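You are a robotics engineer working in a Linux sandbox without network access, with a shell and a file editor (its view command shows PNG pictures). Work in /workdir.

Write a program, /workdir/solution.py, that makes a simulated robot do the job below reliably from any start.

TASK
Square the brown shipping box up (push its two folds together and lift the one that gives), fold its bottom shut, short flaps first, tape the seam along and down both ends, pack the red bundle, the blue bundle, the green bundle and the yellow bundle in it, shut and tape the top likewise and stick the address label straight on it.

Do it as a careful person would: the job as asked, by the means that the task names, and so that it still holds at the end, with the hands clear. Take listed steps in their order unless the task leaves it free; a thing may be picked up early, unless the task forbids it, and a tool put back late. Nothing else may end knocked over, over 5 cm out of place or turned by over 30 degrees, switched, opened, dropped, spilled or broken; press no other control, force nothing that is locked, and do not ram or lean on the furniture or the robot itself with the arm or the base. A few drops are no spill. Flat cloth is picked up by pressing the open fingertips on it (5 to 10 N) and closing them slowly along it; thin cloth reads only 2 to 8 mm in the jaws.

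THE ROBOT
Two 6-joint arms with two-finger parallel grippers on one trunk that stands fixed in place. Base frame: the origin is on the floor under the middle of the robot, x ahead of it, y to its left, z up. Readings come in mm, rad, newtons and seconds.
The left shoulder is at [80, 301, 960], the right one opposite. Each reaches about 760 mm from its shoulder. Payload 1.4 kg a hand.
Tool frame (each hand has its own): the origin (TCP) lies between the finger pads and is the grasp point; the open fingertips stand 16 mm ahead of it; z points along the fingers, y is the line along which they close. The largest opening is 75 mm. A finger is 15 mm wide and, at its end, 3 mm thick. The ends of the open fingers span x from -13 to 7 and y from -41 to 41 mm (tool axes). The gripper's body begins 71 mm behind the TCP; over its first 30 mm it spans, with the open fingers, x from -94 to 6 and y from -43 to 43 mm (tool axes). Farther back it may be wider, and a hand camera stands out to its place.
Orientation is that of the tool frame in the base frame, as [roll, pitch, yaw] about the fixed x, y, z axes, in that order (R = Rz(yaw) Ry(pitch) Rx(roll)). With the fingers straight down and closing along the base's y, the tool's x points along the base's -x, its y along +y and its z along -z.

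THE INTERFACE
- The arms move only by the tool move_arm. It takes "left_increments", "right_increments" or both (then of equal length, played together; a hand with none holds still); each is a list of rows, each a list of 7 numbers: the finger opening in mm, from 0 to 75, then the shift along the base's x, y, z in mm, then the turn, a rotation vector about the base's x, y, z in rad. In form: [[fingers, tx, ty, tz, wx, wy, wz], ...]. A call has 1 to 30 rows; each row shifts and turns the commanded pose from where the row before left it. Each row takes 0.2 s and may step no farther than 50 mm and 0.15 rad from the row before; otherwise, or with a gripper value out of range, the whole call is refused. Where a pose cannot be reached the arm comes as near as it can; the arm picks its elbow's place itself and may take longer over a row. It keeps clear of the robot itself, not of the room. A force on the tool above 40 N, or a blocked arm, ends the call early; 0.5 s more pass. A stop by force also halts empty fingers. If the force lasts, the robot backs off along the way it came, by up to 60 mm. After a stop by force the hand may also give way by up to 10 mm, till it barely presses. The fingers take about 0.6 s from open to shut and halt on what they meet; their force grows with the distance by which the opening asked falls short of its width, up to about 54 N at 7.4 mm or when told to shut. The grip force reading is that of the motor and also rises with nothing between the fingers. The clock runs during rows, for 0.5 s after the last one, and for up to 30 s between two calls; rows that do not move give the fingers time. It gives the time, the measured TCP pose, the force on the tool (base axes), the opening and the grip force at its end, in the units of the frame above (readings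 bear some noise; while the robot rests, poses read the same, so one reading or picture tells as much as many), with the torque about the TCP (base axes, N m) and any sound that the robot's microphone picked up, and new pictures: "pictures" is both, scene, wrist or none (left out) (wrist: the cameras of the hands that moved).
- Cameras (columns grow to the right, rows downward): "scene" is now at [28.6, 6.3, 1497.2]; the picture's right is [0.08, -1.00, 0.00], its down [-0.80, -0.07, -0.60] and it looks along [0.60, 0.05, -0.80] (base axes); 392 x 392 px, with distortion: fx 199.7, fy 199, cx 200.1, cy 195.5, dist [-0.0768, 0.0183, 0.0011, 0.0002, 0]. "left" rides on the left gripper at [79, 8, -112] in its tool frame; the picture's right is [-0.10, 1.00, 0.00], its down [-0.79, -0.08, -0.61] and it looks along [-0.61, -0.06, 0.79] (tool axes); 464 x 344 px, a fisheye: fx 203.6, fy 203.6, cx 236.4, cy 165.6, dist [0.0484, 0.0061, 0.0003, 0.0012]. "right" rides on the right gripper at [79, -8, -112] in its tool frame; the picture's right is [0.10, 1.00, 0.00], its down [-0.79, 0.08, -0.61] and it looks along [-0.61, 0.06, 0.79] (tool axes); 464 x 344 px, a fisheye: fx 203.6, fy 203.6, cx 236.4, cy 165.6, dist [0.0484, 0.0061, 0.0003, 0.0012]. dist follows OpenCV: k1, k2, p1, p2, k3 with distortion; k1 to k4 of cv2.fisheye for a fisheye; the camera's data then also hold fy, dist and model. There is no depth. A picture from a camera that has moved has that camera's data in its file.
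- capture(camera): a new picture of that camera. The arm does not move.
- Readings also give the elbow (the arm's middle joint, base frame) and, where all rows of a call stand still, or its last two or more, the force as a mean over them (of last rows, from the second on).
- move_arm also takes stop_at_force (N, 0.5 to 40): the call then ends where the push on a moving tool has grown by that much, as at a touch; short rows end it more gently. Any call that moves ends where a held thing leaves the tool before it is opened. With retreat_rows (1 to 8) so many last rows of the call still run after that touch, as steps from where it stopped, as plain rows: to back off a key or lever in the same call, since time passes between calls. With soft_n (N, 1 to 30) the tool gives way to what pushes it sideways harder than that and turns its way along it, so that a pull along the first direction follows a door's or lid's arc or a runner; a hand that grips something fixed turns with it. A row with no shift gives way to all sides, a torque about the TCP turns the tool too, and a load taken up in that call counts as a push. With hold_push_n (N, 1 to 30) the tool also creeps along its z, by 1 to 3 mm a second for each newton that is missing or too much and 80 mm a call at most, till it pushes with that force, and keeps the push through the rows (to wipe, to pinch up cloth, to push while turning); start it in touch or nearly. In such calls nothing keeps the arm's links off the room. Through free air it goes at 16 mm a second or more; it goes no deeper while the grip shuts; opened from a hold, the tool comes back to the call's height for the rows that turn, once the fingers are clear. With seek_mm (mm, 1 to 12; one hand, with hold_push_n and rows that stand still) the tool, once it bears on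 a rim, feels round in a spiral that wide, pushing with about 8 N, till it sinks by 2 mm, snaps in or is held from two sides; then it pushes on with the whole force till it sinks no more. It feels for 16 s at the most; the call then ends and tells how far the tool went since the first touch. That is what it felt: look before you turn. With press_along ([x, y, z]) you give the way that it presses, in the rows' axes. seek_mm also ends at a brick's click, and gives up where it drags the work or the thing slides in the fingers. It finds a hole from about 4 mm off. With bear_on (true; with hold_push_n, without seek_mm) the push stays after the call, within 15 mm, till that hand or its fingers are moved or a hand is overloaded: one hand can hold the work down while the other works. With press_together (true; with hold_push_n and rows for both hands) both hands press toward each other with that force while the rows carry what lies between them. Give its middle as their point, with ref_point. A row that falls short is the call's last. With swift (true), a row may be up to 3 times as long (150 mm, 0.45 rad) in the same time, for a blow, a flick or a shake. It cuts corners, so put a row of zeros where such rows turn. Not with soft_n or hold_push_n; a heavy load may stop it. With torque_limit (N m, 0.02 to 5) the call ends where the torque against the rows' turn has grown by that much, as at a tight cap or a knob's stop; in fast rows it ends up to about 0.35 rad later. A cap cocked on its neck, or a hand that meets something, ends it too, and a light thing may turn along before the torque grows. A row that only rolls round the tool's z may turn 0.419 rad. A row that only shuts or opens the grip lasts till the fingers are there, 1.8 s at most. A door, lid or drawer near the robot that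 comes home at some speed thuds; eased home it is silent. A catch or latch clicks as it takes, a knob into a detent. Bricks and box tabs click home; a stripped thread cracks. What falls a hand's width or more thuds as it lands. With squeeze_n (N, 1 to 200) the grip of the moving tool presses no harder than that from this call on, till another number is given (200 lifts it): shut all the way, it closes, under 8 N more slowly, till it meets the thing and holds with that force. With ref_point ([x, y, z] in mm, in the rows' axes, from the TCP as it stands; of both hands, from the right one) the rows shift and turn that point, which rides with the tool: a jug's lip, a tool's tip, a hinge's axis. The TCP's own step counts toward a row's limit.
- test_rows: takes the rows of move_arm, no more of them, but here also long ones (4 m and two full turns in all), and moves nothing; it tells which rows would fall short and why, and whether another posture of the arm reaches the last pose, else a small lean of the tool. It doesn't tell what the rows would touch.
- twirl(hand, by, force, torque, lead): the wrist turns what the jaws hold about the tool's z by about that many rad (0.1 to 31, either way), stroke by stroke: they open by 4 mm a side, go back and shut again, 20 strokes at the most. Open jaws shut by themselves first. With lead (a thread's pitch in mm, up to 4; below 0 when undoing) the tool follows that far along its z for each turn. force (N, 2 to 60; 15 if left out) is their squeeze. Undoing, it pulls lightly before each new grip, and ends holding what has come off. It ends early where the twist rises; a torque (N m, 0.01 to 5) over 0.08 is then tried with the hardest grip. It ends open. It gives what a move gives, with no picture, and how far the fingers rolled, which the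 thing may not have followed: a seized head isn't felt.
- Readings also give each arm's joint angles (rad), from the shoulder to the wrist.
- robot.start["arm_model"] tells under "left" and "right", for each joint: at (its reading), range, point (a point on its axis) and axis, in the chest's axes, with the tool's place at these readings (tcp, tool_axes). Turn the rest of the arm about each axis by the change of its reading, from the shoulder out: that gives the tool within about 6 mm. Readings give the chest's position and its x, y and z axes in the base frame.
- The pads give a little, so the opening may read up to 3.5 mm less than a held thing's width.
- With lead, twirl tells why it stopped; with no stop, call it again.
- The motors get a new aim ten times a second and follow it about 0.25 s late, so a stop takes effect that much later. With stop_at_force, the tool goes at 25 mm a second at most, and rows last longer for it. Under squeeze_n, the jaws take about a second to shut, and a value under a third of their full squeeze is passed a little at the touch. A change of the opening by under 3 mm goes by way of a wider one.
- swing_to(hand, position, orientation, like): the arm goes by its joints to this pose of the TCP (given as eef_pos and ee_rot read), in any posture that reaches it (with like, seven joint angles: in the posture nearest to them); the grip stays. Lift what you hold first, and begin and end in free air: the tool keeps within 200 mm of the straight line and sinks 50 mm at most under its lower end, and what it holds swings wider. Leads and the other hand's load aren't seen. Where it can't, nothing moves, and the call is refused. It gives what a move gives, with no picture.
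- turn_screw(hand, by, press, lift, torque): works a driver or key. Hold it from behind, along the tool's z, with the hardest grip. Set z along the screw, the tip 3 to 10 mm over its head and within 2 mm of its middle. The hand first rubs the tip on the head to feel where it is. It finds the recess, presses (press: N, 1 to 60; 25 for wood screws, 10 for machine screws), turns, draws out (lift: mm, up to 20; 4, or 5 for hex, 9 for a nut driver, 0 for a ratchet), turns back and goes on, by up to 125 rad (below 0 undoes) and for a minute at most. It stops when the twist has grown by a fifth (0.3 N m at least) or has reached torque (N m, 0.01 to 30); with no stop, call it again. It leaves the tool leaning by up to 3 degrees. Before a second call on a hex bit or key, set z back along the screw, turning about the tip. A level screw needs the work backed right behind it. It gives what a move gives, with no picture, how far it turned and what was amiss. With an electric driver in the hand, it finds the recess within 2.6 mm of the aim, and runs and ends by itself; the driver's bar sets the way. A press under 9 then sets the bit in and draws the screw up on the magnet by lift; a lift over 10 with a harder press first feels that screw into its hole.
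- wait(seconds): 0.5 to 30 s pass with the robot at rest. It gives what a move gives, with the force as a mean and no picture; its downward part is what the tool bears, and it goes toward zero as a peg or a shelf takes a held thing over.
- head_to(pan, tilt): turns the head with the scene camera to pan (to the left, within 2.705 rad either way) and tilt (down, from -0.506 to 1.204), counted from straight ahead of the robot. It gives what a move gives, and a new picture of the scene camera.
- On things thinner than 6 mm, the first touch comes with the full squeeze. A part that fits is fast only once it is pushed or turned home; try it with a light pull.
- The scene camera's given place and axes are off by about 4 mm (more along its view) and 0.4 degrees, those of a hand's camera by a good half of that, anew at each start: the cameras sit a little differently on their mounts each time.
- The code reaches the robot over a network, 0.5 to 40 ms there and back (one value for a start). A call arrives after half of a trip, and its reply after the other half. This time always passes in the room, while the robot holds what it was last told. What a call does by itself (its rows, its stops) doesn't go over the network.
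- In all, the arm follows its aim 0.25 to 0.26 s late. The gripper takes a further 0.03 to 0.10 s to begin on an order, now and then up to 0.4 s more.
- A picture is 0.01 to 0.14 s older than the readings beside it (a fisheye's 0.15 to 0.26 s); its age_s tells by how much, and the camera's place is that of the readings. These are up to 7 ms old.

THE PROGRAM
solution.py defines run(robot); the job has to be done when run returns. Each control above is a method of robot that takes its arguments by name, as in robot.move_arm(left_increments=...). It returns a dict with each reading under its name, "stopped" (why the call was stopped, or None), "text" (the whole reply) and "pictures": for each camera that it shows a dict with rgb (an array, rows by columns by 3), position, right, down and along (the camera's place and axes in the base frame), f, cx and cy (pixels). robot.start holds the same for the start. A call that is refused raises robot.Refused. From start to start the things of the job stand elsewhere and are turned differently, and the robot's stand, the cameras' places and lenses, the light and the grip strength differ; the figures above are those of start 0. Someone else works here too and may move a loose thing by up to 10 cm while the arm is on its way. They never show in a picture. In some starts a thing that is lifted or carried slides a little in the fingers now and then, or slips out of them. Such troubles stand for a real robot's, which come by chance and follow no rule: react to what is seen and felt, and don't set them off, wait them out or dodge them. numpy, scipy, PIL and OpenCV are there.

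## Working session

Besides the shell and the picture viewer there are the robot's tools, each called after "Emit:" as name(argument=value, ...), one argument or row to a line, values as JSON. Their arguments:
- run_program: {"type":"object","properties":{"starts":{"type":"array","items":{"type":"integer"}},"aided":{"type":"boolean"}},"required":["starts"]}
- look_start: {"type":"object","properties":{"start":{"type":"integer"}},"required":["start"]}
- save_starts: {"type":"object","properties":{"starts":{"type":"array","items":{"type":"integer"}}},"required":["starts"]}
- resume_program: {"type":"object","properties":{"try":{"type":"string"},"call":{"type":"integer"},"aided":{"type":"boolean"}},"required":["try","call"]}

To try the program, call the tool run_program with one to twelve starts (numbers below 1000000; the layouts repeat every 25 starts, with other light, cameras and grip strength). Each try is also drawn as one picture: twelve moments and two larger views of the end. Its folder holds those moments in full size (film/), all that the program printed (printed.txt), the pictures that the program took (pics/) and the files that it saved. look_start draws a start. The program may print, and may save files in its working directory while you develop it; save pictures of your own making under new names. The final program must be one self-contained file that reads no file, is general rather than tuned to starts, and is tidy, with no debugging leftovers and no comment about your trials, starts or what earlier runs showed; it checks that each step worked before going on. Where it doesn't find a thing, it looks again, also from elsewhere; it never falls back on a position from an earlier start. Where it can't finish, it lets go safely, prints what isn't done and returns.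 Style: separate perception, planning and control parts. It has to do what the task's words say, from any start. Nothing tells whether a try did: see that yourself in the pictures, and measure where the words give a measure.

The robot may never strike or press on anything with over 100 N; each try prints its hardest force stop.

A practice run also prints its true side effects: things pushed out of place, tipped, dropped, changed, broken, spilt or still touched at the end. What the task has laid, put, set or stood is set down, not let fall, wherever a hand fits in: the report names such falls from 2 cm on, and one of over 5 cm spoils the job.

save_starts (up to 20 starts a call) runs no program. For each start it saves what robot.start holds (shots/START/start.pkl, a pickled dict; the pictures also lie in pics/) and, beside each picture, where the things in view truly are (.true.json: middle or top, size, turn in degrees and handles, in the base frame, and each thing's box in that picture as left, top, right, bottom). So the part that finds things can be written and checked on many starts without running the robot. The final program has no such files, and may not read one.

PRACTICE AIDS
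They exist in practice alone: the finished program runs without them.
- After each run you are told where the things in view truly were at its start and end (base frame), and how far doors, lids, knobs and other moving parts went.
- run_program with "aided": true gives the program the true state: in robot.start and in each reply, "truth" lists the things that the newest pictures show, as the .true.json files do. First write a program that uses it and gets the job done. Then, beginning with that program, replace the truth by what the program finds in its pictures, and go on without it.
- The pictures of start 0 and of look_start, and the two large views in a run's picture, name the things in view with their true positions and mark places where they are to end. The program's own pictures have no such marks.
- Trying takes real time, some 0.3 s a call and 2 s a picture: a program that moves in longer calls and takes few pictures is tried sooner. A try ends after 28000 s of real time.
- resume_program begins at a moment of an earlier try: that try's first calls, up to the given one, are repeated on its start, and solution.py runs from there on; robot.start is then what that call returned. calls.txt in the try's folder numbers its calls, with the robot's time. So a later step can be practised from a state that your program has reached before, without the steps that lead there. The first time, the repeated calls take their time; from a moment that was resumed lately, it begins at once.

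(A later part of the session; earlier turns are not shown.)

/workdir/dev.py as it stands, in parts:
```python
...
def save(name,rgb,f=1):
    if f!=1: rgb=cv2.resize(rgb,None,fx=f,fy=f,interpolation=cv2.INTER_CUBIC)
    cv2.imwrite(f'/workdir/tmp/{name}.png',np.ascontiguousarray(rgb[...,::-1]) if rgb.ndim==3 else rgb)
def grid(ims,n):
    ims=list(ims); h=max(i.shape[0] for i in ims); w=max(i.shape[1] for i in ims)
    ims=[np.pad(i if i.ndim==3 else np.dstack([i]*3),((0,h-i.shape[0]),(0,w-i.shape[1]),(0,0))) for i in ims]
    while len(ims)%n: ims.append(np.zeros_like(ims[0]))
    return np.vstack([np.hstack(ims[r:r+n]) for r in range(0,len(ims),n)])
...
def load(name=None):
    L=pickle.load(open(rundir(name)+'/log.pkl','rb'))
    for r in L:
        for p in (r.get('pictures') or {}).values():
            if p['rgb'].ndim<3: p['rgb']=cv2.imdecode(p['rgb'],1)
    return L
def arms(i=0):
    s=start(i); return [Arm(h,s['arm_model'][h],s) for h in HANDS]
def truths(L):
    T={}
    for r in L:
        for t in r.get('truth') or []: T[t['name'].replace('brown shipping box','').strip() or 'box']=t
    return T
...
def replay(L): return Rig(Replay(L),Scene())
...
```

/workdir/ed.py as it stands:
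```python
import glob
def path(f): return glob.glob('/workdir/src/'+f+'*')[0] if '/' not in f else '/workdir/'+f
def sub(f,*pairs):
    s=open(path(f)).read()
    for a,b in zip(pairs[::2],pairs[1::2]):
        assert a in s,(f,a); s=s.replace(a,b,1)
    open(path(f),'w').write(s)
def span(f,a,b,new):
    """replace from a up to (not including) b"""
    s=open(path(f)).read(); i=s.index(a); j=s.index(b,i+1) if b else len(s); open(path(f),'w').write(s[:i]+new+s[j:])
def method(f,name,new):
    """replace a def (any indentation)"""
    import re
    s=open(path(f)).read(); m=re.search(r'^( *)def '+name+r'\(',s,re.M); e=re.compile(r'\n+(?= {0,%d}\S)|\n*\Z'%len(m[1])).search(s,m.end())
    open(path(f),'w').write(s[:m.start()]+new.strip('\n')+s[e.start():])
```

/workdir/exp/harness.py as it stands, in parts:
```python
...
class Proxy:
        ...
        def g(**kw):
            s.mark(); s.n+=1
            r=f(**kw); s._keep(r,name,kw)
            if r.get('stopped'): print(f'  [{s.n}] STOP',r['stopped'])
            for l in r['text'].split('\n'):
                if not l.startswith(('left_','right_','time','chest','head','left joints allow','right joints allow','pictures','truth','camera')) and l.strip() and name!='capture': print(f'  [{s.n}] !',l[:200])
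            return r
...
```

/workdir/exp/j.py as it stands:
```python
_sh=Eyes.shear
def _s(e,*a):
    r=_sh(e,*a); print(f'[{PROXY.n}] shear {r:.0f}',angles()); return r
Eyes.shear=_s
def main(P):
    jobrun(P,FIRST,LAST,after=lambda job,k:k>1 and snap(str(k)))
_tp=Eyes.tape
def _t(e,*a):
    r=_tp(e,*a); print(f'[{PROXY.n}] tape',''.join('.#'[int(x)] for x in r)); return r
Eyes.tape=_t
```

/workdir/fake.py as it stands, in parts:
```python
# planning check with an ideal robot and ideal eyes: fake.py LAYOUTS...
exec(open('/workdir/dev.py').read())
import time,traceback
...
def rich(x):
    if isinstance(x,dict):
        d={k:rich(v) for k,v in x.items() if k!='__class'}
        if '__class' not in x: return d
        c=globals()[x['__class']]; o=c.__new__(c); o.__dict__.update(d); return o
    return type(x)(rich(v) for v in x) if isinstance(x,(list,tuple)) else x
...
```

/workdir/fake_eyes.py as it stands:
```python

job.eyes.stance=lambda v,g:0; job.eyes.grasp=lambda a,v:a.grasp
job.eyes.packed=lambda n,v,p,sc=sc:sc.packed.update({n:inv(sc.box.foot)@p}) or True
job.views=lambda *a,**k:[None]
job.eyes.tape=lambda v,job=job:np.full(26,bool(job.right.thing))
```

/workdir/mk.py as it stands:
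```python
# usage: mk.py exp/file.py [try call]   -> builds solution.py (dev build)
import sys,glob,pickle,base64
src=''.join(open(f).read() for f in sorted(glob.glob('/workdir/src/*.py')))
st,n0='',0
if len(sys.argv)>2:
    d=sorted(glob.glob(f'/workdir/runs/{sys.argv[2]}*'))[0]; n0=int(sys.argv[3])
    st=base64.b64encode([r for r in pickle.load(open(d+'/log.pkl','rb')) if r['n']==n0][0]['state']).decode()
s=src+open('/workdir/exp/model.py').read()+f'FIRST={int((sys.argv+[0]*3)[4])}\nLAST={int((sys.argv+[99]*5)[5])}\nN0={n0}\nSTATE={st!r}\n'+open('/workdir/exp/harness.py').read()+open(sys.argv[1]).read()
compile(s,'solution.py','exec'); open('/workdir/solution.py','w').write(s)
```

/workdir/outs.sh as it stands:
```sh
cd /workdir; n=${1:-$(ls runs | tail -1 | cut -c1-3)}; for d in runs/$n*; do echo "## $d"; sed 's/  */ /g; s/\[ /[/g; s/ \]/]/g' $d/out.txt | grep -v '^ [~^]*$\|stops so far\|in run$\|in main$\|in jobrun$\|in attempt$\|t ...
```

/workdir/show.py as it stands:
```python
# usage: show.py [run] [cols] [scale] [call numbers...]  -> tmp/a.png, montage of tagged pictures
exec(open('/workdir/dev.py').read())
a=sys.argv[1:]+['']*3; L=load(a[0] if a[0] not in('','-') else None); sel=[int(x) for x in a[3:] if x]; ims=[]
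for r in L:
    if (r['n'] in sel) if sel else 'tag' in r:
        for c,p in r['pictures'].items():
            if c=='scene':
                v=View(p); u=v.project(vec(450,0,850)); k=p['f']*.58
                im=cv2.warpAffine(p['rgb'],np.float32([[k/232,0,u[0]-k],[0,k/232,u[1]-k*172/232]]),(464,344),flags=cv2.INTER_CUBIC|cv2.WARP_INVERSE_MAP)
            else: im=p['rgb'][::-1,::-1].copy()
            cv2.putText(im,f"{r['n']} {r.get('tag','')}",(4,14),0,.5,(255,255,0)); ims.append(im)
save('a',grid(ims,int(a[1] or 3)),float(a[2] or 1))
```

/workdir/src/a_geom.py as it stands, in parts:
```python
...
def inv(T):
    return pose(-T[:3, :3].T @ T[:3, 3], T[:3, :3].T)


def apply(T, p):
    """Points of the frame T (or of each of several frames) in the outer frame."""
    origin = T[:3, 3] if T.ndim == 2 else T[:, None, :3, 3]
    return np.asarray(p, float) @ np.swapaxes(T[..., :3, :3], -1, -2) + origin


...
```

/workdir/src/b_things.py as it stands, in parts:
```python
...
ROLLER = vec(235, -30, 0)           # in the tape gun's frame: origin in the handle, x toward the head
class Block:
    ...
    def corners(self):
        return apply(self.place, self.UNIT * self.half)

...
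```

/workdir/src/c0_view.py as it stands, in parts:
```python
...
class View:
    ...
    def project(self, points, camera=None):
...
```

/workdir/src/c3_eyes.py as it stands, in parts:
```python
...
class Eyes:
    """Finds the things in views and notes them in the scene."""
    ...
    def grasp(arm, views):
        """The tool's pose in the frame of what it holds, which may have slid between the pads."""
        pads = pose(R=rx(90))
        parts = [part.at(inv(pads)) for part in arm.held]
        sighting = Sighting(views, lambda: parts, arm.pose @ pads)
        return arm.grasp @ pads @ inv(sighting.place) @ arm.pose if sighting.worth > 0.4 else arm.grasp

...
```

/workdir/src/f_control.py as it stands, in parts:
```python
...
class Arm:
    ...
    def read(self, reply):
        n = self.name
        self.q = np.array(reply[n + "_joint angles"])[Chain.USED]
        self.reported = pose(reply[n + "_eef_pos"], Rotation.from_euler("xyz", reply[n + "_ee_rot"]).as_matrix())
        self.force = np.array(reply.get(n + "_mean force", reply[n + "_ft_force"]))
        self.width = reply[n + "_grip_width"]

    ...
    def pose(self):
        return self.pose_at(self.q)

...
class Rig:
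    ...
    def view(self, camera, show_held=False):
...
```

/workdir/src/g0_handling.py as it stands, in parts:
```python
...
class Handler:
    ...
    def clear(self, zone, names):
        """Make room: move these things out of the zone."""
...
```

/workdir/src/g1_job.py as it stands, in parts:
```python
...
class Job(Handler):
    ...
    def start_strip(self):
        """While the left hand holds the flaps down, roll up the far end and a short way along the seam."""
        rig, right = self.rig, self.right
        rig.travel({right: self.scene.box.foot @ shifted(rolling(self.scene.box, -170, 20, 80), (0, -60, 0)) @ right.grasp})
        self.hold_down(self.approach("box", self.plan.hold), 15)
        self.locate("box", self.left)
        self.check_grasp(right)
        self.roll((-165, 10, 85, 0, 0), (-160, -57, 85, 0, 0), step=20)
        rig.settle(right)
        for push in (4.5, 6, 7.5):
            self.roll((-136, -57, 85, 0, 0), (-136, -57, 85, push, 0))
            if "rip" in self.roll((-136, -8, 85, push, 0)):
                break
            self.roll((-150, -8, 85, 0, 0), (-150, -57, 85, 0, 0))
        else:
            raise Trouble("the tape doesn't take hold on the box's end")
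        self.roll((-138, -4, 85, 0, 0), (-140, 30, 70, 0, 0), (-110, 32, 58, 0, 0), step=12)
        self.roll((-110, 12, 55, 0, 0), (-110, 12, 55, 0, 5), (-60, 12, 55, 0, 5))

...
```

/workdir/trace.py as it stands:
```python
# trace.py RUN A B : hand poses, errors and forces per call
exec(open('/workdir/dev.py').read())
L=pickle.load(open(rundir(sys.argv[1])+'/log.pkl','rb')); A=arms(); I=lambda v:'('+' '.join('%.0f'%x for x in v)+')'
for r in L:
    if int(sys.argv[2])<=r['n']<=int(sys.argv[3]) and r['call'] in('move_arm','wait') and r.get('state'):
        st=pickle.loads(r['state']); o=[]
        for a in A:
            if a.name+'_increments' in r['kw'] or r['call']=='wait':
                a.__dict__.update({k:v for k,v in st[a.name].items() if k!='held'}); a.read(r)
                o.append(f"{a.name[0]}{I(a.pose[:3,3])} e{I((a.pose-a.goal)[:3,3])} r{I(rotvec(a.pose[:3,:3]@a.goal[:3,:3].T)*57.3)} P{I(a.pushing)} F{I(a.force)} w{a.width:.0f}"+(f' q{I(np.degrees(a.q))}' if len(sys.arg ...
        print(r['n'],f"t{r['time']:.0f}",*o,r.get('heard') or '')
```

Emit:
resume_program(
  try="045_start0",
  call=270,
  aided=true,
)

```text
start 0: the program ran to its end; ended at 425 s after 9 calls; force stops 0; side effects: ct left is still touched; picture: runs/046_start0/film.png
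truly, at the start (base frame, mm): red bundle middle [516.0, 282.0, 757.0], turned -23.0 degrees; brown shipping box inside top [465.0, 60.0, 828.0], turned -90.0 degrees; blue bundle middle [388.0, 471.0, 757.0], turned 88.0 degrees; green bundle middle [700.0, 239.0, 757.0], turned 84.0 degrees; yellow bundle middle [550.0, 419.0, 757.0], turned -30.0 degrees; address label middle [569.0, -488.0, 815.0], turned -80.0 degrees; brown shipping box back bottom flap middle [416.0, -110.0, 752.0], turned to 0.0 degrees (shut 90.0, open 0.0); brown shipping box front bottom flap middle [416.0, 60.0, 742.0], turned to 0.0 degrees (shut 90.0, open 0.0); brown shipping box left bottom flap middle [420.0, 95.0, 749.0], turned to 0.0 degrees (shut 90.0, open 0.0); brown shipping box back wall middle [510.0, -110.0, 752.0], turned to 178.0 degrees (shut 90.0, open 0.0); brown shipping box left wall middle [510.0, 95.0, 749.0], turned to 2.0 degrees (shut 90.0, open 0.0); brown shipping box left top flap middle [600.0, 95.0, 749.0], turned to 0.0 degrees (shut 90.0, open 0.0); brown shipping box back top flap middle [604.0, -110.0, 752.0], turned to 0.0 degrees (shut 90.0, open 0.0); blue tape gun middle [536.0, -290.0, 769.0], turned -5.0 degrees
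truly, at the end (base frame, mm): brown shipping box middle [578.0, -202.0, 866.0], turned 69.0 degrees; red bundle middle [517.0, 531.0, 757.0], turned -2.0 degrees; blue bundle middle [388.0, 471.0, 757.0], turned 88.0 degrees; green bundle middle [700.0, 239.0, 757.0], turned 84.0 degrees; address label middle [569.0, -488.0, 815.0], turned -80.0 degrees; brown shipping box left top flap middle [450.0, -202.0, 981.0], turned to 0.0 degrees (shut 90.0, open 0.0); brown shipping box left wall middle [518.0, -145.0, 988.0], turned to 87.7 degrees (shut 90.0, open 0.0); brown shipping box back top flap middle [395.0, -130.0, 860.0], turned to 1.3 degrees (shut 90.0, open 0.0); brown shipping box back wall middle [466.0, -69.0, 867.0], turned to 92.3 degrees (shut 90.0, open 0.0); brown shipping box back bottom flap middle [547.0, -45.0, 871.0], turned to 52.0 degrees (shut 90.0, open 0.0); brown shipping box front top flap middle [506.0, -261.0, 860.0], turned to 1.3 degrees (shut 90.0, open 0.0); brown shipping box front bottom flap middle [616.0, -126.0, 873.0], turned to 50.5 degrees (shut 90.0, open 0.0); brown shipping box right bottom flap middle [559.0, -97.0, 792.0], turned to 88.9 degrees (shut 90.0, open 0.0); brown shipping box right top flap middle [457.0, -184.0, 742.0], turned to 4.2 degrees (shut 90.0, open 0.0); brown shipping box right wall middle [526.0, -126.0, 745.0], turned to 87.7 degrees (shut 90.0, open 0.0); blue tape gun middle [350.0, -610.0, 769.0], turned 9.0 degrees
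truly, parts that move: brown shipping box back bottom flap turns from 90 (shut) to 0 (open) degrees: 0 at the start, 0 to 90.3 on the way, 52 at the end; brown shipping box front bottom flap turns from 90 (shut) to 0 (open) degrees: 0 at the start, 0 to 88.5 on the way, 50.5 at the end; brown shipping box left bottom flap turns from 90 (shut) to 0 (open) degrees: 0 at the start, 0 to 93.2 on the way, 90.6 at the end; brown shipping box back wall turns from 90 (shut) to 0 (open) degrees: 178 at the start, 87.9 to 178 on the way, 92.3 at the end; brown shipping box left wall turns from 90 (shut) to 0 (open) degrees: 2 at the start, 2 to 92.1 on the way, 87.7 at the end; brown shipping box left top flap turns from 90 (shut) to 0 (open) degrees: 0 at the start, 0 to 0 on the way, 0 at the end; brown shipping box back top flap turns from 90 (shut) to 0 (open) degrees: 0 at the start, 0 to 2.8 on the way, 1.3 at the end; brown shipping box right bottom flap turns from 90 (shut) to 0 (open) degrees: 90.5 at the start, 88 to 90.5 on the way, 88.9 at the end
```

```bash
cd /workdir && sh outs.sh
```

```text
## runs/046_start0
== 9 packing the red bundle [270] t=414
[272] see1 box [496 20] -2 moved60 tilt89
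[273] see1 box [496 20] -2 moved0 tilt89
[276] see2 box [500 -70] 21 moved90 err[5 -24 -9] kb52 fb50 lw88 tilt88
[279] see2 box [517 -139] 37 moved70 err[-5 -3 -32] kb52 fb50 lw88 rt4 tilt88
Traceback (most recent call last):
 File "solution.py", line 2073, in pack
 self.bring_box([(self.plan.packing_place(), 0)])
 File "solution.py", line 1941, in bring_box
 self.swing(feet[0][0])
 File "solution.py", line 1947, in swing
 plan = self.approach("box", *planning)
 File "solution.py", line 1681, in approach
 plan, before = planning(*args), self.scene.frame(name)
 File "solution.py", line 1299, in tow
 return choose(options, "turn the box by a flap")
 File "solution.py", line 888, in choose
 raise NoRoom(f"there is no room or reach to {what}")
<run_path>.NoRoom: there is no room or reach to turn the box by a flap
END call 279 real 10 cpu 1
```

```bash
cd /workdir && ls runs/046_start0 runs/046_start0/film; sed -n '1,3p;148,153p;196,200p' runs/045_start0/calls.txt | cut -c1-150; python3 -c "
import cv2; im=cv2.imread('runs/046_start0/film.png'); print(im.shape); cv2.imwrite('tmp/a.png',cv2.resize(im,None,fx=.7,fy=.7,interpolation=cv2.INTER_AREA))"
```

```text
runs/046_start0:
calls.txt
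film
film.png
log.pkl
out.txt
pics
printed.txt
solution.py

runs/046_start0/film:
00_212s.png
01_237s.png
02_252s.png
03_285s.png
04_302s.png
05_344s.png
06_363s.png
07_404s.png
08_414s.png
09_418s.png
10_423s.png
11_425s.png
1 4.0 s move_arm
2 5.0 s head_to
3 6.0 s wait
148 212.1 s move_arm
149 212.1 s capture
150 216.9 s move_arm
151 216.9 s capture
152 217.0 s capture
153 217.0 s capture
196 278.9 s move_arm
197 280.0 s move_arm
198 282.6 s move_arm
199 285.5 s move_arm
200 289.4 s move_arm
(1000, 1280, 3)
```

View /workdir/tmp/a.png

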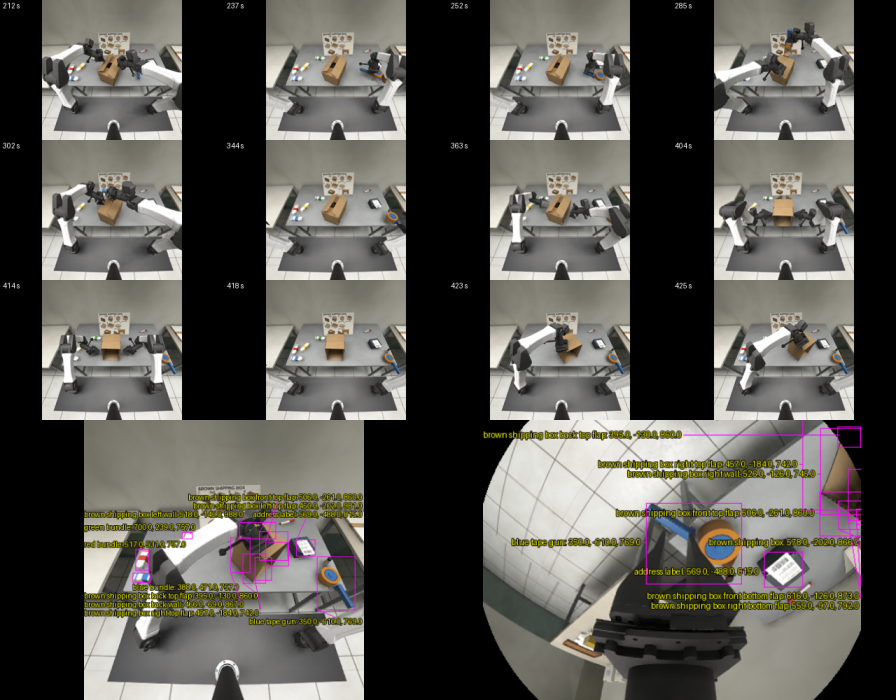

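```bash
cd /workdir; cat > tmp/e.py <<'EOF'
exec(open('ed.py').read())
sub('g1','(4.5, 6, 7.5)','(5.5, 6.5, 8)','self.plan.hold), 15)','self.plan.hold), 17)')
sub('exp/harness.py','TRIES=1\n','TRIES=2\n')
EOF
python3 tmp/e.py; python3 mk.py exp/j.py
```

```text
(no output)
```

Emit:
run_program(
  starts=[0,10],
  aided=true,
)

```text
start 0: the program ran to its end; ended at 554 s after 382 calls; force stops 0; side effects: none; picture: runs/047_start0/film.png
truly, at the start (base frame, mm): red bundle middle [516.0, 282.0, 757.0], turned -23.0 degrees; brown shipping box inside top [465.0, 60.0, 828.0], turned -90.0 degrees; blue bundle middle [388.0, 471.0, 757.0], turned 88.0 degrees; green bundle middle [700.0, 239.0, 757.0], turned 84.0 degrees; yellow bundle middle [550.0, 419.0, 757.0], turned -30.0 degrees; address label middle [569.0, -488.0, 815.0], turned -80.0 degrees; brown shipping box back bottom flap middle [416.0, -110.0, 752.0], turned to 0.0 degrees (shut 90.0, open 0.0); brown shipping box front bottom flap middle [416.0, 60.0, 742.0], turned to 0.0 degrees (shut 90.0, open 0.0); brown shipping box left bottom flap middle [420.0, 95.0, 749.0], turned to 0.0 degrees (shut 90.0, open 0.0); brown shipping box back wall middle [510.0, -110.0, 752.0], turned to 178.0 degrees (shut 90.0, open 0.0); brown shipping box left wall middle [510.0, 95.0, 749.0], turned to 2.0 degrees (shut 90.0, open 0.0); brown shipping box left top flap middle [600.0, 95.0, 749.0], turned to 0.0 degrees (shut 90.0, open 0.0); brown shipping box back top flap middle [604.0, -110.0, 752.0], turned to 0.0 degrees (shut 90.0, open 0.0); blue tape gun middle [536.0, -290.0, 769.0], turned -5.0 degrees
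truly, at the end (base frame, mm): brown shipping box middle [308.0, 46.0, 792.0], turned 153.0 degrees; red bundle middle [340.0, 153.0, 764.0], turned -22.0 degrees; brown shipping box inside top [347.0, 123.0, 748.0], turned 153.0 degrees; green bundle middle [700.0, 239.0, 757.0], turned 84.0 degrees; yellow bundle middle [550.0, 419.0, 757.0], turned -30.0 degrees; address label middle [569.0, -488.0, 815.0], turned -80.0 degrees; brown shipping box right top flap middle [270.0, 163.0, 859.0], turned to 62.7 degrees (shut 90.0, open 0.0); brown shipping box right wall middle [235.0, 179.0, 792.0], turned to 87.7 degrees (shut 90.0, open 0.0); brown shipping box back top flap middle [380.0, 203.0, 886.0], turned to 0.2 degrees (shut 90.0, open 0.0); brown shipping box front top flap middle [308.0, 46.0, 886.0], turned to 0.1 degrees (shut 90.0, open 0.0); brown shipping box back wall middle [380.0, 204.0, 792.0], turned to 92.3 degrees (shut 90.0, open 0.0); brown shipping box back bottom flap middle [360.0, 165.0, 742.0], turned to 90.0 degrees (shut 90.0, open 0.0); brown shipping box front bottom flap middle [327.0, 84.0, 742.0], turned to 90.0 degrees (shut 90.0, open 0.0); brown shipping box left top flap middle [453.0, 70.0, 882.0], turned to 0.0 degrees (shut 90.0, open 0.0); brown shipping box left bottom flap middle [413.0, 88.0, 745.0], turned to 89.7 degrees (shut 90.0, open 0.0); brown shipping box left wall middle [453.0, 70.0, 792.0], turned to 87.7 degrees (shut 90.0, open 0.0)
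truly, parts that move: brown shipping box back bottom flap turns from 90 (shut) to 0 (open) degrees: 0 at the start, -1.5 to 90.3 on the way, 90 at the end; brown shipping box front bottom flap turns from 90 (shut) to 0 (open) degrees: 0 at the start, -1.5 to 90.3 on the way, 90 at the end; brown shipping box left bottom flap turns from 90 (shut) to 0 (open) degrees: 0 at the start, 0 to 156 on the way, 89.7 at the end; brown shipping box back wall turns from 90 (shut) to 0 (open) degrees: 178 at the start, 45 to 178 on the way, 92.3 at the end; brown shipping box left wall turns from 90 (shut) to 0 (open) degrees: 2 at the start, 2 to 135 on the way, 87.7 at the end; brown shipping box left top flap turns from 90 (shut) to 0 (open) degrees: 0 at the start, 0 to 0 on the way, 0 at the end; brown shipping box back top flap turns from 90 (shut) to 0 (open) degrees: 0 at the start, 0 to 3.4 on the way, 0.2 at the end; brown shipping box front top flap turns from 90 (shut) to 0 (open) degrees: 0 at the start, -0.7 to 1.3 on the way, 0.1 at the end

start 10: the program ran to its end; ended at 472 s after 319 calls; force stops 0; side effects: ct red is still touched; picture: runs/047_start10/film.png
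truly, at the start (base frame, mm): brown shipping box middle [461.0, 156.0, 742.0], turned -91.0 degrees; red bundle middle [490.0, 344.0, 757.0], turned -180.0 degrees; brown shipping box inside top [417.0, 156.0, 828.0], turned -91.0 degrees; blue bundle middle [501.0, 522.0, 757.0], turned 48.0 degrees; green bundle middle [676.0, 424.0, 757.0], turned -177.0 degrees; yellow bundle middle [659.0, 504.0, 757.0], turned 171.0 degrees; address label middle [416.0, -378.0, 815.0], turned -126.0 degrees; brown shipping box back bottom flap middle [365.0, -13.0, 752.0], turned to 0.0 degrees (shut 90.0, open 0.0); brown shipping box front bottom flap middle [367.0, 157.0, 742.0], turned to 0.0 degrees (shut 90.0, open 0.0); brown shipping box back wall middle [459.0, -14.0, 752.0], turned to 178.0 degrees (shut 90.0, open 0.0); brown shipping box left bottom flap middle [372.0, 192.0, 749.0], turned to 0.0 degrees (shut 90.0, open 0.0); brown shipping box left wall middle [462.0, 191.0, 749.0], turned to 2.0 degrees (shut 90.0, open 0.0); brown shipping box back top flap middle [553.0, -15.0, 752.0], turned to 0.0 degrees (shut 90.0, open 0.0); brown shipping box front top flap middle [555.0, 155.0, 742.0], turned to 0.0 degrees (shut 90.0, open 0.0); brown shipping box left top flap middle [552.0, 190.0, 749.0], turned to 0.0 degrees (shut 90.0, open 0.0); blue tape gun middle [538.0, -222.0, 769.0], turned -1.0 degrees
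truly, at the end (base frame, mm): brown shipping box middle [383.0, 8.0, 794.0], turned 153.0 degrees; red bundle middle [189.0, 552.0, 993.0], turned -131.0 degrees; brown shipping box inside top [423.0, 85.0, 749.0], turned 153.0 degrees; blue bundle middle [501.0, 522.0, 757.0], turned 48.0 degrees; green bundle middle [676.0, 424.0, 757.0], turned -177.0 degrees; yellow bundle middle [659.0, 504.0, 757.0], turned 171.0 degrees; address label middle [416.0, -378.0, 815.0], turned -126.0 degrees; label feeder middle [437.0, -394.0, 777.0], turned -126.0 degrees; blue tape gun middle [538.0, -525.0, 769.0], turned 37.0 degrees; brown shipping box right top flap middle [311.0, 143.0, 883.0], turned to -1.0 degrees (shut 90.0, open 0.0)
truly, parts that move: brown shipping box back bottom flap turns from 90 (shut) to 0 (open) degrees: 0 at the start, -1.5 to 90.3 on the way, 90.1 at the end; brown shipping box front bottom flap turns from 90 (shut) to 0 (open) degrees: 0 at the start, -1.5 to 90.3 on the way, 89.5 at the end; brown shipping box back wall turns from 90 (shut) to 0 (open) degrees: 178 at the start, 45 to 178 on the way, 92.3 at the end; brown shipping box left bottom flap turns from 90 (shut) to 0 (open) degrees: 0 at the start, 0 to 155.7 on the way, 89.8 at the end; brown shipping box left wall turns from 90 (shut) to 0 (open) degrees: 2 at the start, 2 to 135 on the way, 87.7 at the end; brown shipping box back top flap turns from 90 (shut) to 0 (open) degrees: 0 at the start, 0 to 4 on the way, 1.2 at the end; brown shipping box front top flap turns from 90 (shut) to 0 (open) degrees: 0 at the start, -1.3 to 2.1 on the way, -0.1 at the end; brown shipping box left top flap turns from 90 (shut) to 0 (open) degrees: 0 at the start, 0 to 0 on the way,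 0 at the end
```

```bash
cd /workdir && sh outs.sh 047 200 | grep -v "see1\|heard: rip"
```

```text
## runs/047_start0
== 0 looking the table over [0] t=0
== 1 making room [24] t=37
[32] see2 gun [438 -295] -6 moved4 err[-10 6 -1] 
 [39] STOP stopped in row 8 (right hand): the held thing left the tool; the commanded pose is now the measured one
 [39] ! stopped in row 8 (right hand): the held thing left the tool; the commanded pose is now the measured one
Trying again: the robot stopped a move (stopped in row 8 (right hand): the held thing left the tool; the commanded pose is now the measured one).
[51] see2 gun [440 -306] -8 moved4 err[-8 7 -3] 
[69] see2 red [518 283] 158 moved12 err[2 1 1] 
[90] see3 box [504 -26] -0 moved0 
[103] see3 box [456 -22] -1 moved16 err[-4 -1 -1] tilt0
[108] see3 box [456 -21] -1 moved1 err[-4 0 -1] tilt0
[121] see3 box [452 -21] -0 moved12 err[-4 -1 0] tilt0
== 2 squaring the box up [121] t=148
[126] see3 box [450 -22] 0 moved1 err[-6 -2 0] tilt0
[137] shear 36 lw40 tilt0
[144] shear 88 lw89 tilt0
[145] t=188.2 2: kbf=0 ktf=0 kw=91 box[463.0, 62.0, 742.0] yaw-86.0 tilt0 fbf=0 lbf=0 ltf=0 lw=89 rbf=-0
== 3 standing the box bottom up [145] t=188
[152] see3 box [460 63] 5 moved0 err[-3 2 1] lw89 tilt0
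[163] t=212.6 3: kbf=0 kw=92 box[329.0, 8.0, 876.0] yaw-80.0 tilt90 fbf=0 lbf=0 ltf=0 lw=88 rbf=-0 rtf=0 rw=88
== 4 folding the bottom's short flaps [163] t=213
[169] see3 box [411 22] -77 moved1 err[-3 1 3] lw88 tilt90
[178] see2 box [420 14] -84 moved1 err[-3 -1 0] lb92 lw88 rb103 tilt90
[189] t=256.3 4: kbf=32 kw=92 box[398.0, -54.0, 876.0] yaw-25.0 tilt90 fbf=-1 ftf=0 lbf=92 ltf=0 lw=88 rbf=89 rw=88
== 5 folding the bottom's long flaps [189] t=256
[194] see3 box [429 21] -24 moved4 err[-7 -2 1] kb32 lb92 lw88 rb89 tilt90
[201] t=274.4 5: kbf=52 ktf=2 kw=92 box[408.0, -61.0, 876.0] yaw-22.0 tilt90 fbf=52 ftf=1 lbf=92 ltf=0 lw=88 rbf=90
== 6 taping the bottom [201] t=274
[204] tape ..........................
[209] see2 gun [435 -373] -106 moved3 err[-4 3 1] 
 [215] STOP stopped in row 7 (right hand): the held thing left the tool; the commanded pose is now the measured one
 [215] ! stopped in row 7 (right hand): the held thing left the tool; the commanded pose is now the measured one
Trying again: the robot stopped a move (stopped in row 7 (right hand): the held thing left the tool; the commanded pose is now the measured one).
[222] tape ..........................
[227] see2 gun [435 -366] -106 moved2 err[-5 4 1] 
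[236] see2 box [441 19] -21 moved3 err[-2 1 1] kb52 fb52 lb92 lw88 rb90 tilt90
[242] see2 box [440 22] -21 moved3 err[-4 2 1] kb90 kt3 fb89 lb92 lw88 tilt90
 [259] ! heard: snap
[263] tape ##########################
[264] t=383.8 6: box[408.0, -61.0, 876.0] yaw-22.0 tilt90
== 7 putting the tape gun aside [264] t=384
[270] t=402.0 7: box[408.0, -61.0, 876.0] yaw-22.0 tilt90
== 8 turning the box over [270] t=402
[277] see3 box [438 18] -22 moved2 err[-6 0 0] kb90 fb90 lb92 lw88 tilt90
Trying again: the left arm can't reach [486. 145. 867.].
[286] see3 box [438 16] -21 moved2 err[-6 -2 1] kb90 fb90 lb92 lw88 tilt90
[298] see3 box [436 25] -0 moved0 err[-4 0 0] kb90 fb90 lb92 lw88 tilt90
[312] see3 box [425 18] -2 moved1 err[-10 -6 -3] lw88 tilt88
[324] t=477.6 8: kbf=90 ktf=1 kw=92 box[440.0, -64.0, 792.0] yaw-178.0 tilt90 fbf=90 ftf=0 lbf=90 ltf=0 lw=88 rtf=0 rw=88
== 9 packing the red bundle [324] t=478
[330] see2 box [435 24] 2 moved9 err[1 2 0] kb90 fb90 rb90 tilt90
[349] see2 red [506 532] 170 moved8 err[-5 3 -5] 
[360] see2 box [418 86] -26 moved9 err[-4 2 1] kb90 fb90 lw88 tilt90
Trying again: the red bundle doesn't show in the box.
[377] see2 box [342 124] -27 moved7 err[-2 -1 0] kb90 fb90 lb90 lw88 rt63 tilt90
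Traceback (most recent call last):
 File "solution.py", line 2073, in pack
 self.bring_box([(self.plan.packing_place(), 0)])
 File "solution.py", line 1941, in bring_box
 self.swing(feet[0][0])
 File "solution.py", line 1952, in swing
 raise Trouble(f"the jaws shut to {left.width:.0f} mm on the flap")
<run_path>.Trouble: the jaws shut to 0 mm on the flap
END call 382 real 560 cpu 48
## runs/047_start10
== 0 looking the table over [0] t=0
== 1 making room [24] t=37
[32] see2 gun [445 -233] -2 moved2 err[-6 6 -1] 
[53] see2 red [495 346] -1 moved4 err[5 2 -1] 
[70] see3 box [457 74] -1 moved1 err[-3 3 0] tilt0
[83] see3 box [442 -13] -1 moved7 err[-2 3 0] tilt0
== 2 squaring the box up [83] t=110
[88] see3 box [440 -14] -1 moved1 err[-3 2 0] tilt0
[99] shear 40 lw43 tilt0
[106] shear 88 lw89 tilt0
[107] t=151.6 2: kbf=0 ktf=0 kw=91 box[452.0, 79.0, 742.0] yaw-89.0 tilt0 fbf=0 lbf=0 ltf=0 lw=89 rbf=-0
== 3 standing the box bottom up [107] t=152
[114] see3 box [453 81] 1 moved1 err[1 4 0] lw89
[124] t=174.8 3: kbf=0 kw=92 box[342.0, 8.0, 876.0] yaw-79.0 tilt90 fbf=0 lbf=0 ltf=0 lw=88 rbf=-0 rtf=-0 rw=88
== 4 folding the bottom's short flaps [124] t=175
[130] see3 box [430 25] -80 moved1 err[2 3 -1] lw88 tilt90
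[140] see2 box [438 19] -83 moved3 err[1 2 0] lb92 lw88 rb102 tilt90
[151] t=219.6 4: kbf=31 kw=92 box[390.0, -51.0, 876.0] yaw-25.0 tilt90 fbf=-1 ftf=1 lbf=92 ltf=0 lw=88 rbf=89 rw=88
== 5 folding the bottom's long flaps [151] t=220
[156] see3 box [426 28] -24 moved4 err[-4 1 1] kb31 lb92 lw88 rb89 tilt90
[163] t=237.7 5: kbf=51 ktf=1 kw=92 box[399.0, -56.0, 876.0] yaw-23.0 tilt90 fbf=52 ftf=2 lbf=92 ltf=0 lw=88 rbf=90 rtf=-0
== 6 taping the bottom [163] t=238
[166] tape ..........................
[171] see2 gun [587 -317] -86 moved5 err[-2 9 0] 
[183] see2 box [438 27] -22 moved3 err[2 4 1] kb51 fb52 lb92 lw88 rb90 tilt90
[188] see2 box [437 30] -23 moved3 err[-1 4 0] kb90 kt3 fb88 lb92 lw88 tilt90
 [205] ! heard: snap
[210] tape ##########################
[211] t=328.9 6: box[400.0, -54.0, 876.0] yaw-23.0 tilt90
== 7 putting the tape gun aside [211] t=329
[219] t=347.1 7: box[400.0, -54.0, 876.0] yaw-23.0 tilt90
== 8 turning the box over [219] t=347
[226] see3 box [434 32] -24 moved6 err[-3 7 -1] kb90 kt2 fb90 lb92 lw88 tilt90
[238] see3 box [437 24] -1 moved2 err[-1 3 -1] kb90 fb90 lb92 lw88 tilt90
[254] see3 box [424 21] 1 moved1 err[-2 -1 -1] lw88 tilt88
[265] t=405.7 8: kbf=90 ktf=1 kw=92 box[430.0, -67.0, 794.0] yaw-178.0 tilt90 fbf=90 ftf=-0 lbf=90 ltf=0 lw=88 rtf=0 rw=88
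== 9 packing the red bundle [265] t=406
[271] see2 box [432 21] 1 moved12 err[8 1 -1] kb90 fb90 lb90 lw88 rb90 tilt90
[289] see2 red [338 433] 57 moved11 err[11 10 1] 
[302] see2 box [418 90] -26 moved7 err[-2 3 1] kb90 fb90 lb90 lw88 tilt90
Trying again: there is no room or reach to lower the bundle.
Traceback (most recent call last):
 File "solution.py", line 2076, in pack
 self.pick(name, self.plan.take_for_packing, name)
 File "solution.py", line 1700, in pick
 plan = self.approach(name, planning, *args)
 File "solution.py", line 1679, in approach
 self.locate(name)
 File "solution.py", line 1674, in locate
 raise Trouble(f"the {NAMES[name]} isn't to be seen")
<run_path>.Trouble: the red bundle isn't to be seen
END call 319 real 484 cpu 38
```

```bash
cd /workdir && python3 trace.py 047_start0 35 39; python3 trace.py 047_start0 213 215; python3 trace.py 047_start0 350 368;  python3 trace.py 047_start10 293 306; python3 show.py 047_start0 3 .8 356 357 358 359 360 367 368 369 373; cp tmp/a.png tmp/b.png; python3 show.py 047_start10 3 .8 299 300 301; python3 -c "
import cv2,numpy as np; a,b=cv2.imread('tmp/b.png'),cv2.imread('tmp/a.png'); w=min(a.shape[1],b.shape[1]); cv2.imwrite('tmp/a.png',np.vstack([a[:,:w],b[:,:w]]))"
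```

```text
35 t49 r(458 -297 836) e(-2 0 -3) r(-0 0 -0) P(0 0 0) F(-4 -1 -0) w55 
36 t51 r(469 -298 768) e(2 0 3) r(-0 0 -0) P(0 0 0) F(0 0 2) w55 
37 t52 r(468 -298 765) e(1 -0 0) r(-0 0 -0) P(0 0 0) F(1 -0 1) w55 
38 t53 r(466 -298 764) e(0 -0 -0) r(-0 -0 -0) P(0 0 0) F(2 -1 4) w22 
39 t56 r(481 -298 856) e(0 0 0) r(0 0 0) P(0 0 0) F(1 0 0) w0 
213 t288 r(424 -409 765) e(0 2 2) r(-0 -0 0) P(0 0 0) F(0 1 1) w55 
214 t290 r(422 -410 764) e(-1 1 2) r(-0 0 0) P(0 0 0) F(-0 1 3) w22 
215 t292 r(433 -416 837) e(0 0 0) r(0 0 0) P(0 0 0) F(-1 -0 -1) w0 
350 t513 l(452 543 839) e(4 1 1) r(0 -1 1) P(0 0 0) F(-3 -3 0) w72 
351 t514 l(448 542 839) e(0 -0 1) r(0 0 -1) P(0 0 0) F(-3 -4 0) w72 
352 t516 l(456 540 765) e(-4 0 -1) r(-1 0 -0) P(0 0 0) F(0 1 1) w72 
353 t516 l(461 539 765) e(0 -1 -1) r(-0 -0 -0) P(0 0 0) F(-0 1 2) w72 
354 t518 l(461 539 765) e(1 -1 -1) r(-0 -0 -0) P(0 0 0) F(-0 1 2) w44 
355 t520 l(451 542 839) e(4 0 2) r(1 -1 -0) P(0 0 0) F(0 -0 -2) w44 
356 t524 l(429 111 981) e(-2 -3 3) r(-0 -0 -0) P(0 0 0) F(4 -2 -0) w44 
361 t526 l(325 143 1041) e(7 -4 3) r(-1 -2 -0) P(0 0 0) F(0 1 -2) w44 
362 t526 l(317 149 1042) e(-1 2 3) r(0 -0 0) P(0 0 0) F(1 1 -3) w44 
363 t527 l(316 148 1041) e(-2 2 3) r(0 -0 0) P(0 0 0) F(-0 1 -3) w44 
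364 t530 l(342 147 897) e(18 -11 9) r(-3 -5 0) P(0 0 0) F(1 -0 3) w44 
365 t530 l(331 153 892) e(7 -5 4) r(-1 -2 -0) P(0 0 0) F(0 -2 3) w44 
366 t533 l(318 164 837) e(-8 2 0) r(0 2 -0) P(0 0 0) F(-1 -1 4) w44 
367 t534 l(315 164 836) e(-11 3 -2) r(0 2 -1) P(0 0 0) F(-1 -2 3) w44 
368 t535 l(315 164 834) e(-11 3 -3) r(0 2 -1) P(0 0 0) F(-1 -1 3) w54 
293 t443 l(333 431 764) e(-6 -3 -2) r(-0 1 -0) P(0 0 0) F(1 -2 1) w72 
294 t444 l(334 432 764) e(-5 -1 -3) r(-0 1 -0) P(0 0 0) F(1 -1 2) w72 
295 t445 l(336 433 764) e(-3 -0 -2) r(0 0 -0) P(0 0 0) F(0 -1 1) w72 
296 t447 l(336 434 764) e(-3 0 -2) r(0 0 -0) P(0 0 0) F(-0 -1 1) w45 
297 t448 l(341 431 843) e(7 5 4) r(1 -2 0) P(0 0 0) F(-0 0 -3) w45 
298 t452 l(472 91 979) e(-2 -2 1) r(0 0 -1) P(0 0 0) F(4 -4 1) w45 
303 t454 l(472 91 980) e(-2 -2 1) r(0 -0 -1) P(0 0 0) F(3 -2 0) w45 r(197 -560 1000) e(-3 0 -0) r(-0 -0 -0) P(0 0 0) F(1 -1 1) w34 
304 t455 l(474 146 1005) e(1 -1 -1) r(0 -0 -0) P(0 0 0) F(5 -3 2) w45 r(209 -628 1025) e(3 -3 -0) r(-1 -0 -0) P(0 0 0) F(-1 4 -3) w34 
305 t458 r(198 -560 1001) e(-2 0 1) r(0 0 -0) P(0 0 0) F(2 -3 2) w34 
306 t462 l(199 560 1000) e(-1 -0 -1) r(0 0 0) P(0 0 0) F(3 2 2) w45 
```

View /workdir/tmp/a.png

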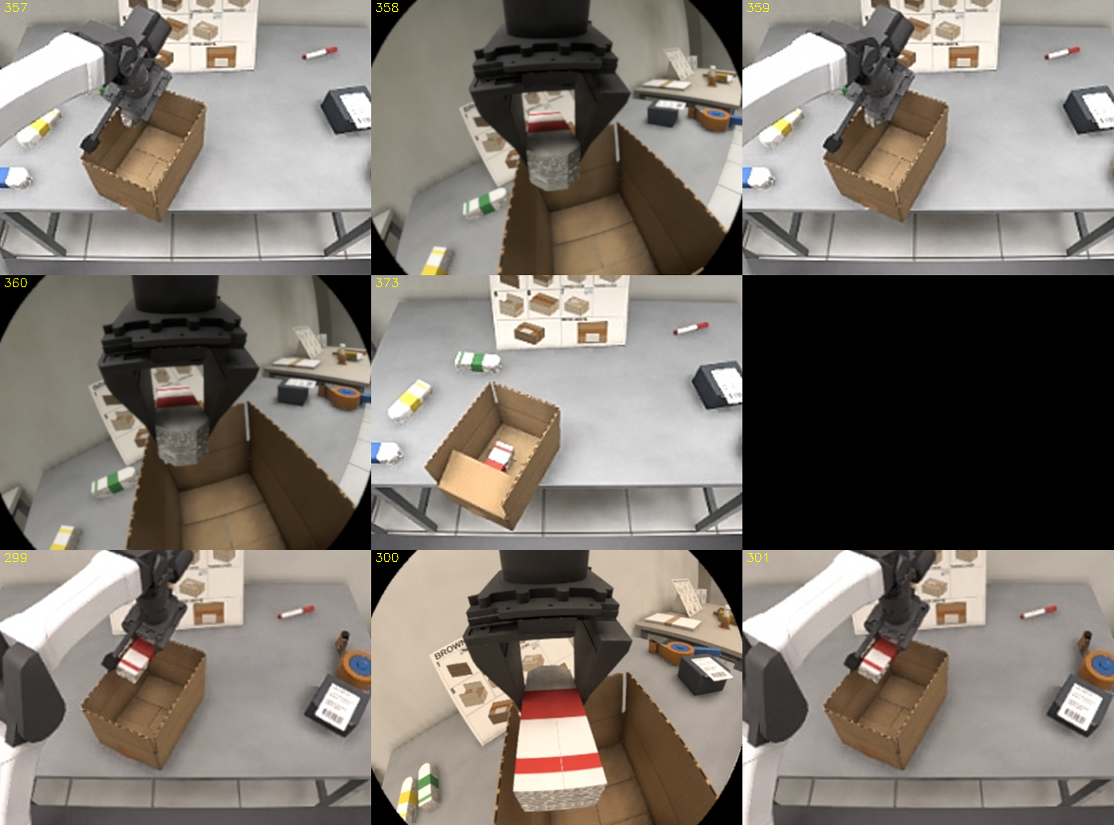

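```bash
cd /workdir && cat > tmp/p.py <<'EOF'
exec(open('/workdir/dev.py').read())
from fake import rich
for run,n in(('043',199),('045',193),('047_start0',243),('047_start10',189)):
    L=load(run); g=replay(L); D={r['n']:r for r in L}; st=rich(pickle.loads(D[n]['state']))
    for h,a in g.arms.items(): a.__dict__.update(st[h])
    g.head_mount=st['head']; V=[]
    for k,c in((n,'scene'),(n+1,'right')): g.robot.r=D[k]; V.append(g.view(c,True))
    a=g.right; t=truths([D[n],D[n+1]])['blue tape gun']
    for nm,G in(('plan',a.grasp),('fit',Eyes.grasp(a,V))):
        F=a.pose@inv(G); print(run,nm,apply(inv(F),t['centre'])-(87,19,0),apply(inv(F),t['handles'][0]),apply(a.grasp@inv(G),ROLLER)-ROLLER)
ims=[]
for v in V:
    im=v.rgb.copy()
    for p in a.held:
        cv2.polylines(im,[cv2.convexHull(v.project(apply(a.pose,p.corners())).astype(np.int32))],True,(0,255,0))
    ims.append((im*(.6+.4*v.clear[...,None])).astype(np.uint8))
save('a',grid(ims,2))
EOF
python3 tmp/p.py
```

```text
043 plan [-11.21   3.05   0.87] [-17.18   1.73   2.09] [-0.  0. -0.]
043 fit [-3.6   3.05 -1.62] [-9.55  1.73 -3.67] [-7.65 -0.   -2.85]
045 plan [-7.11  2.76  1.36] [-12.93   1.41   1.97] [-0.  0. -0.]
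045 fit [-3.41  2.76 -2.04] [-9.22  1.41 -3.72] [-3.7  -0.   -0.34]
047_start0 plan [-5.22  2.77 -1.96] [-11.76   1.72  -0.75] [-0.  0. -0.]
047_start0 fit [-3.14  2.77 -1.7 ] [-9.66  1.72 -4.46] [-2.14 -0.   -6.65]
047_start10 plan [-5.23 -0.45 -1.66] [-11.46  -1.76   1.2 ] [-0.  0. -0.]
047_start10 fit [-5.8  -0.45  1.22] [-12.06  -1.76  -0.52] [  0.32  -0.   -10.47]
```

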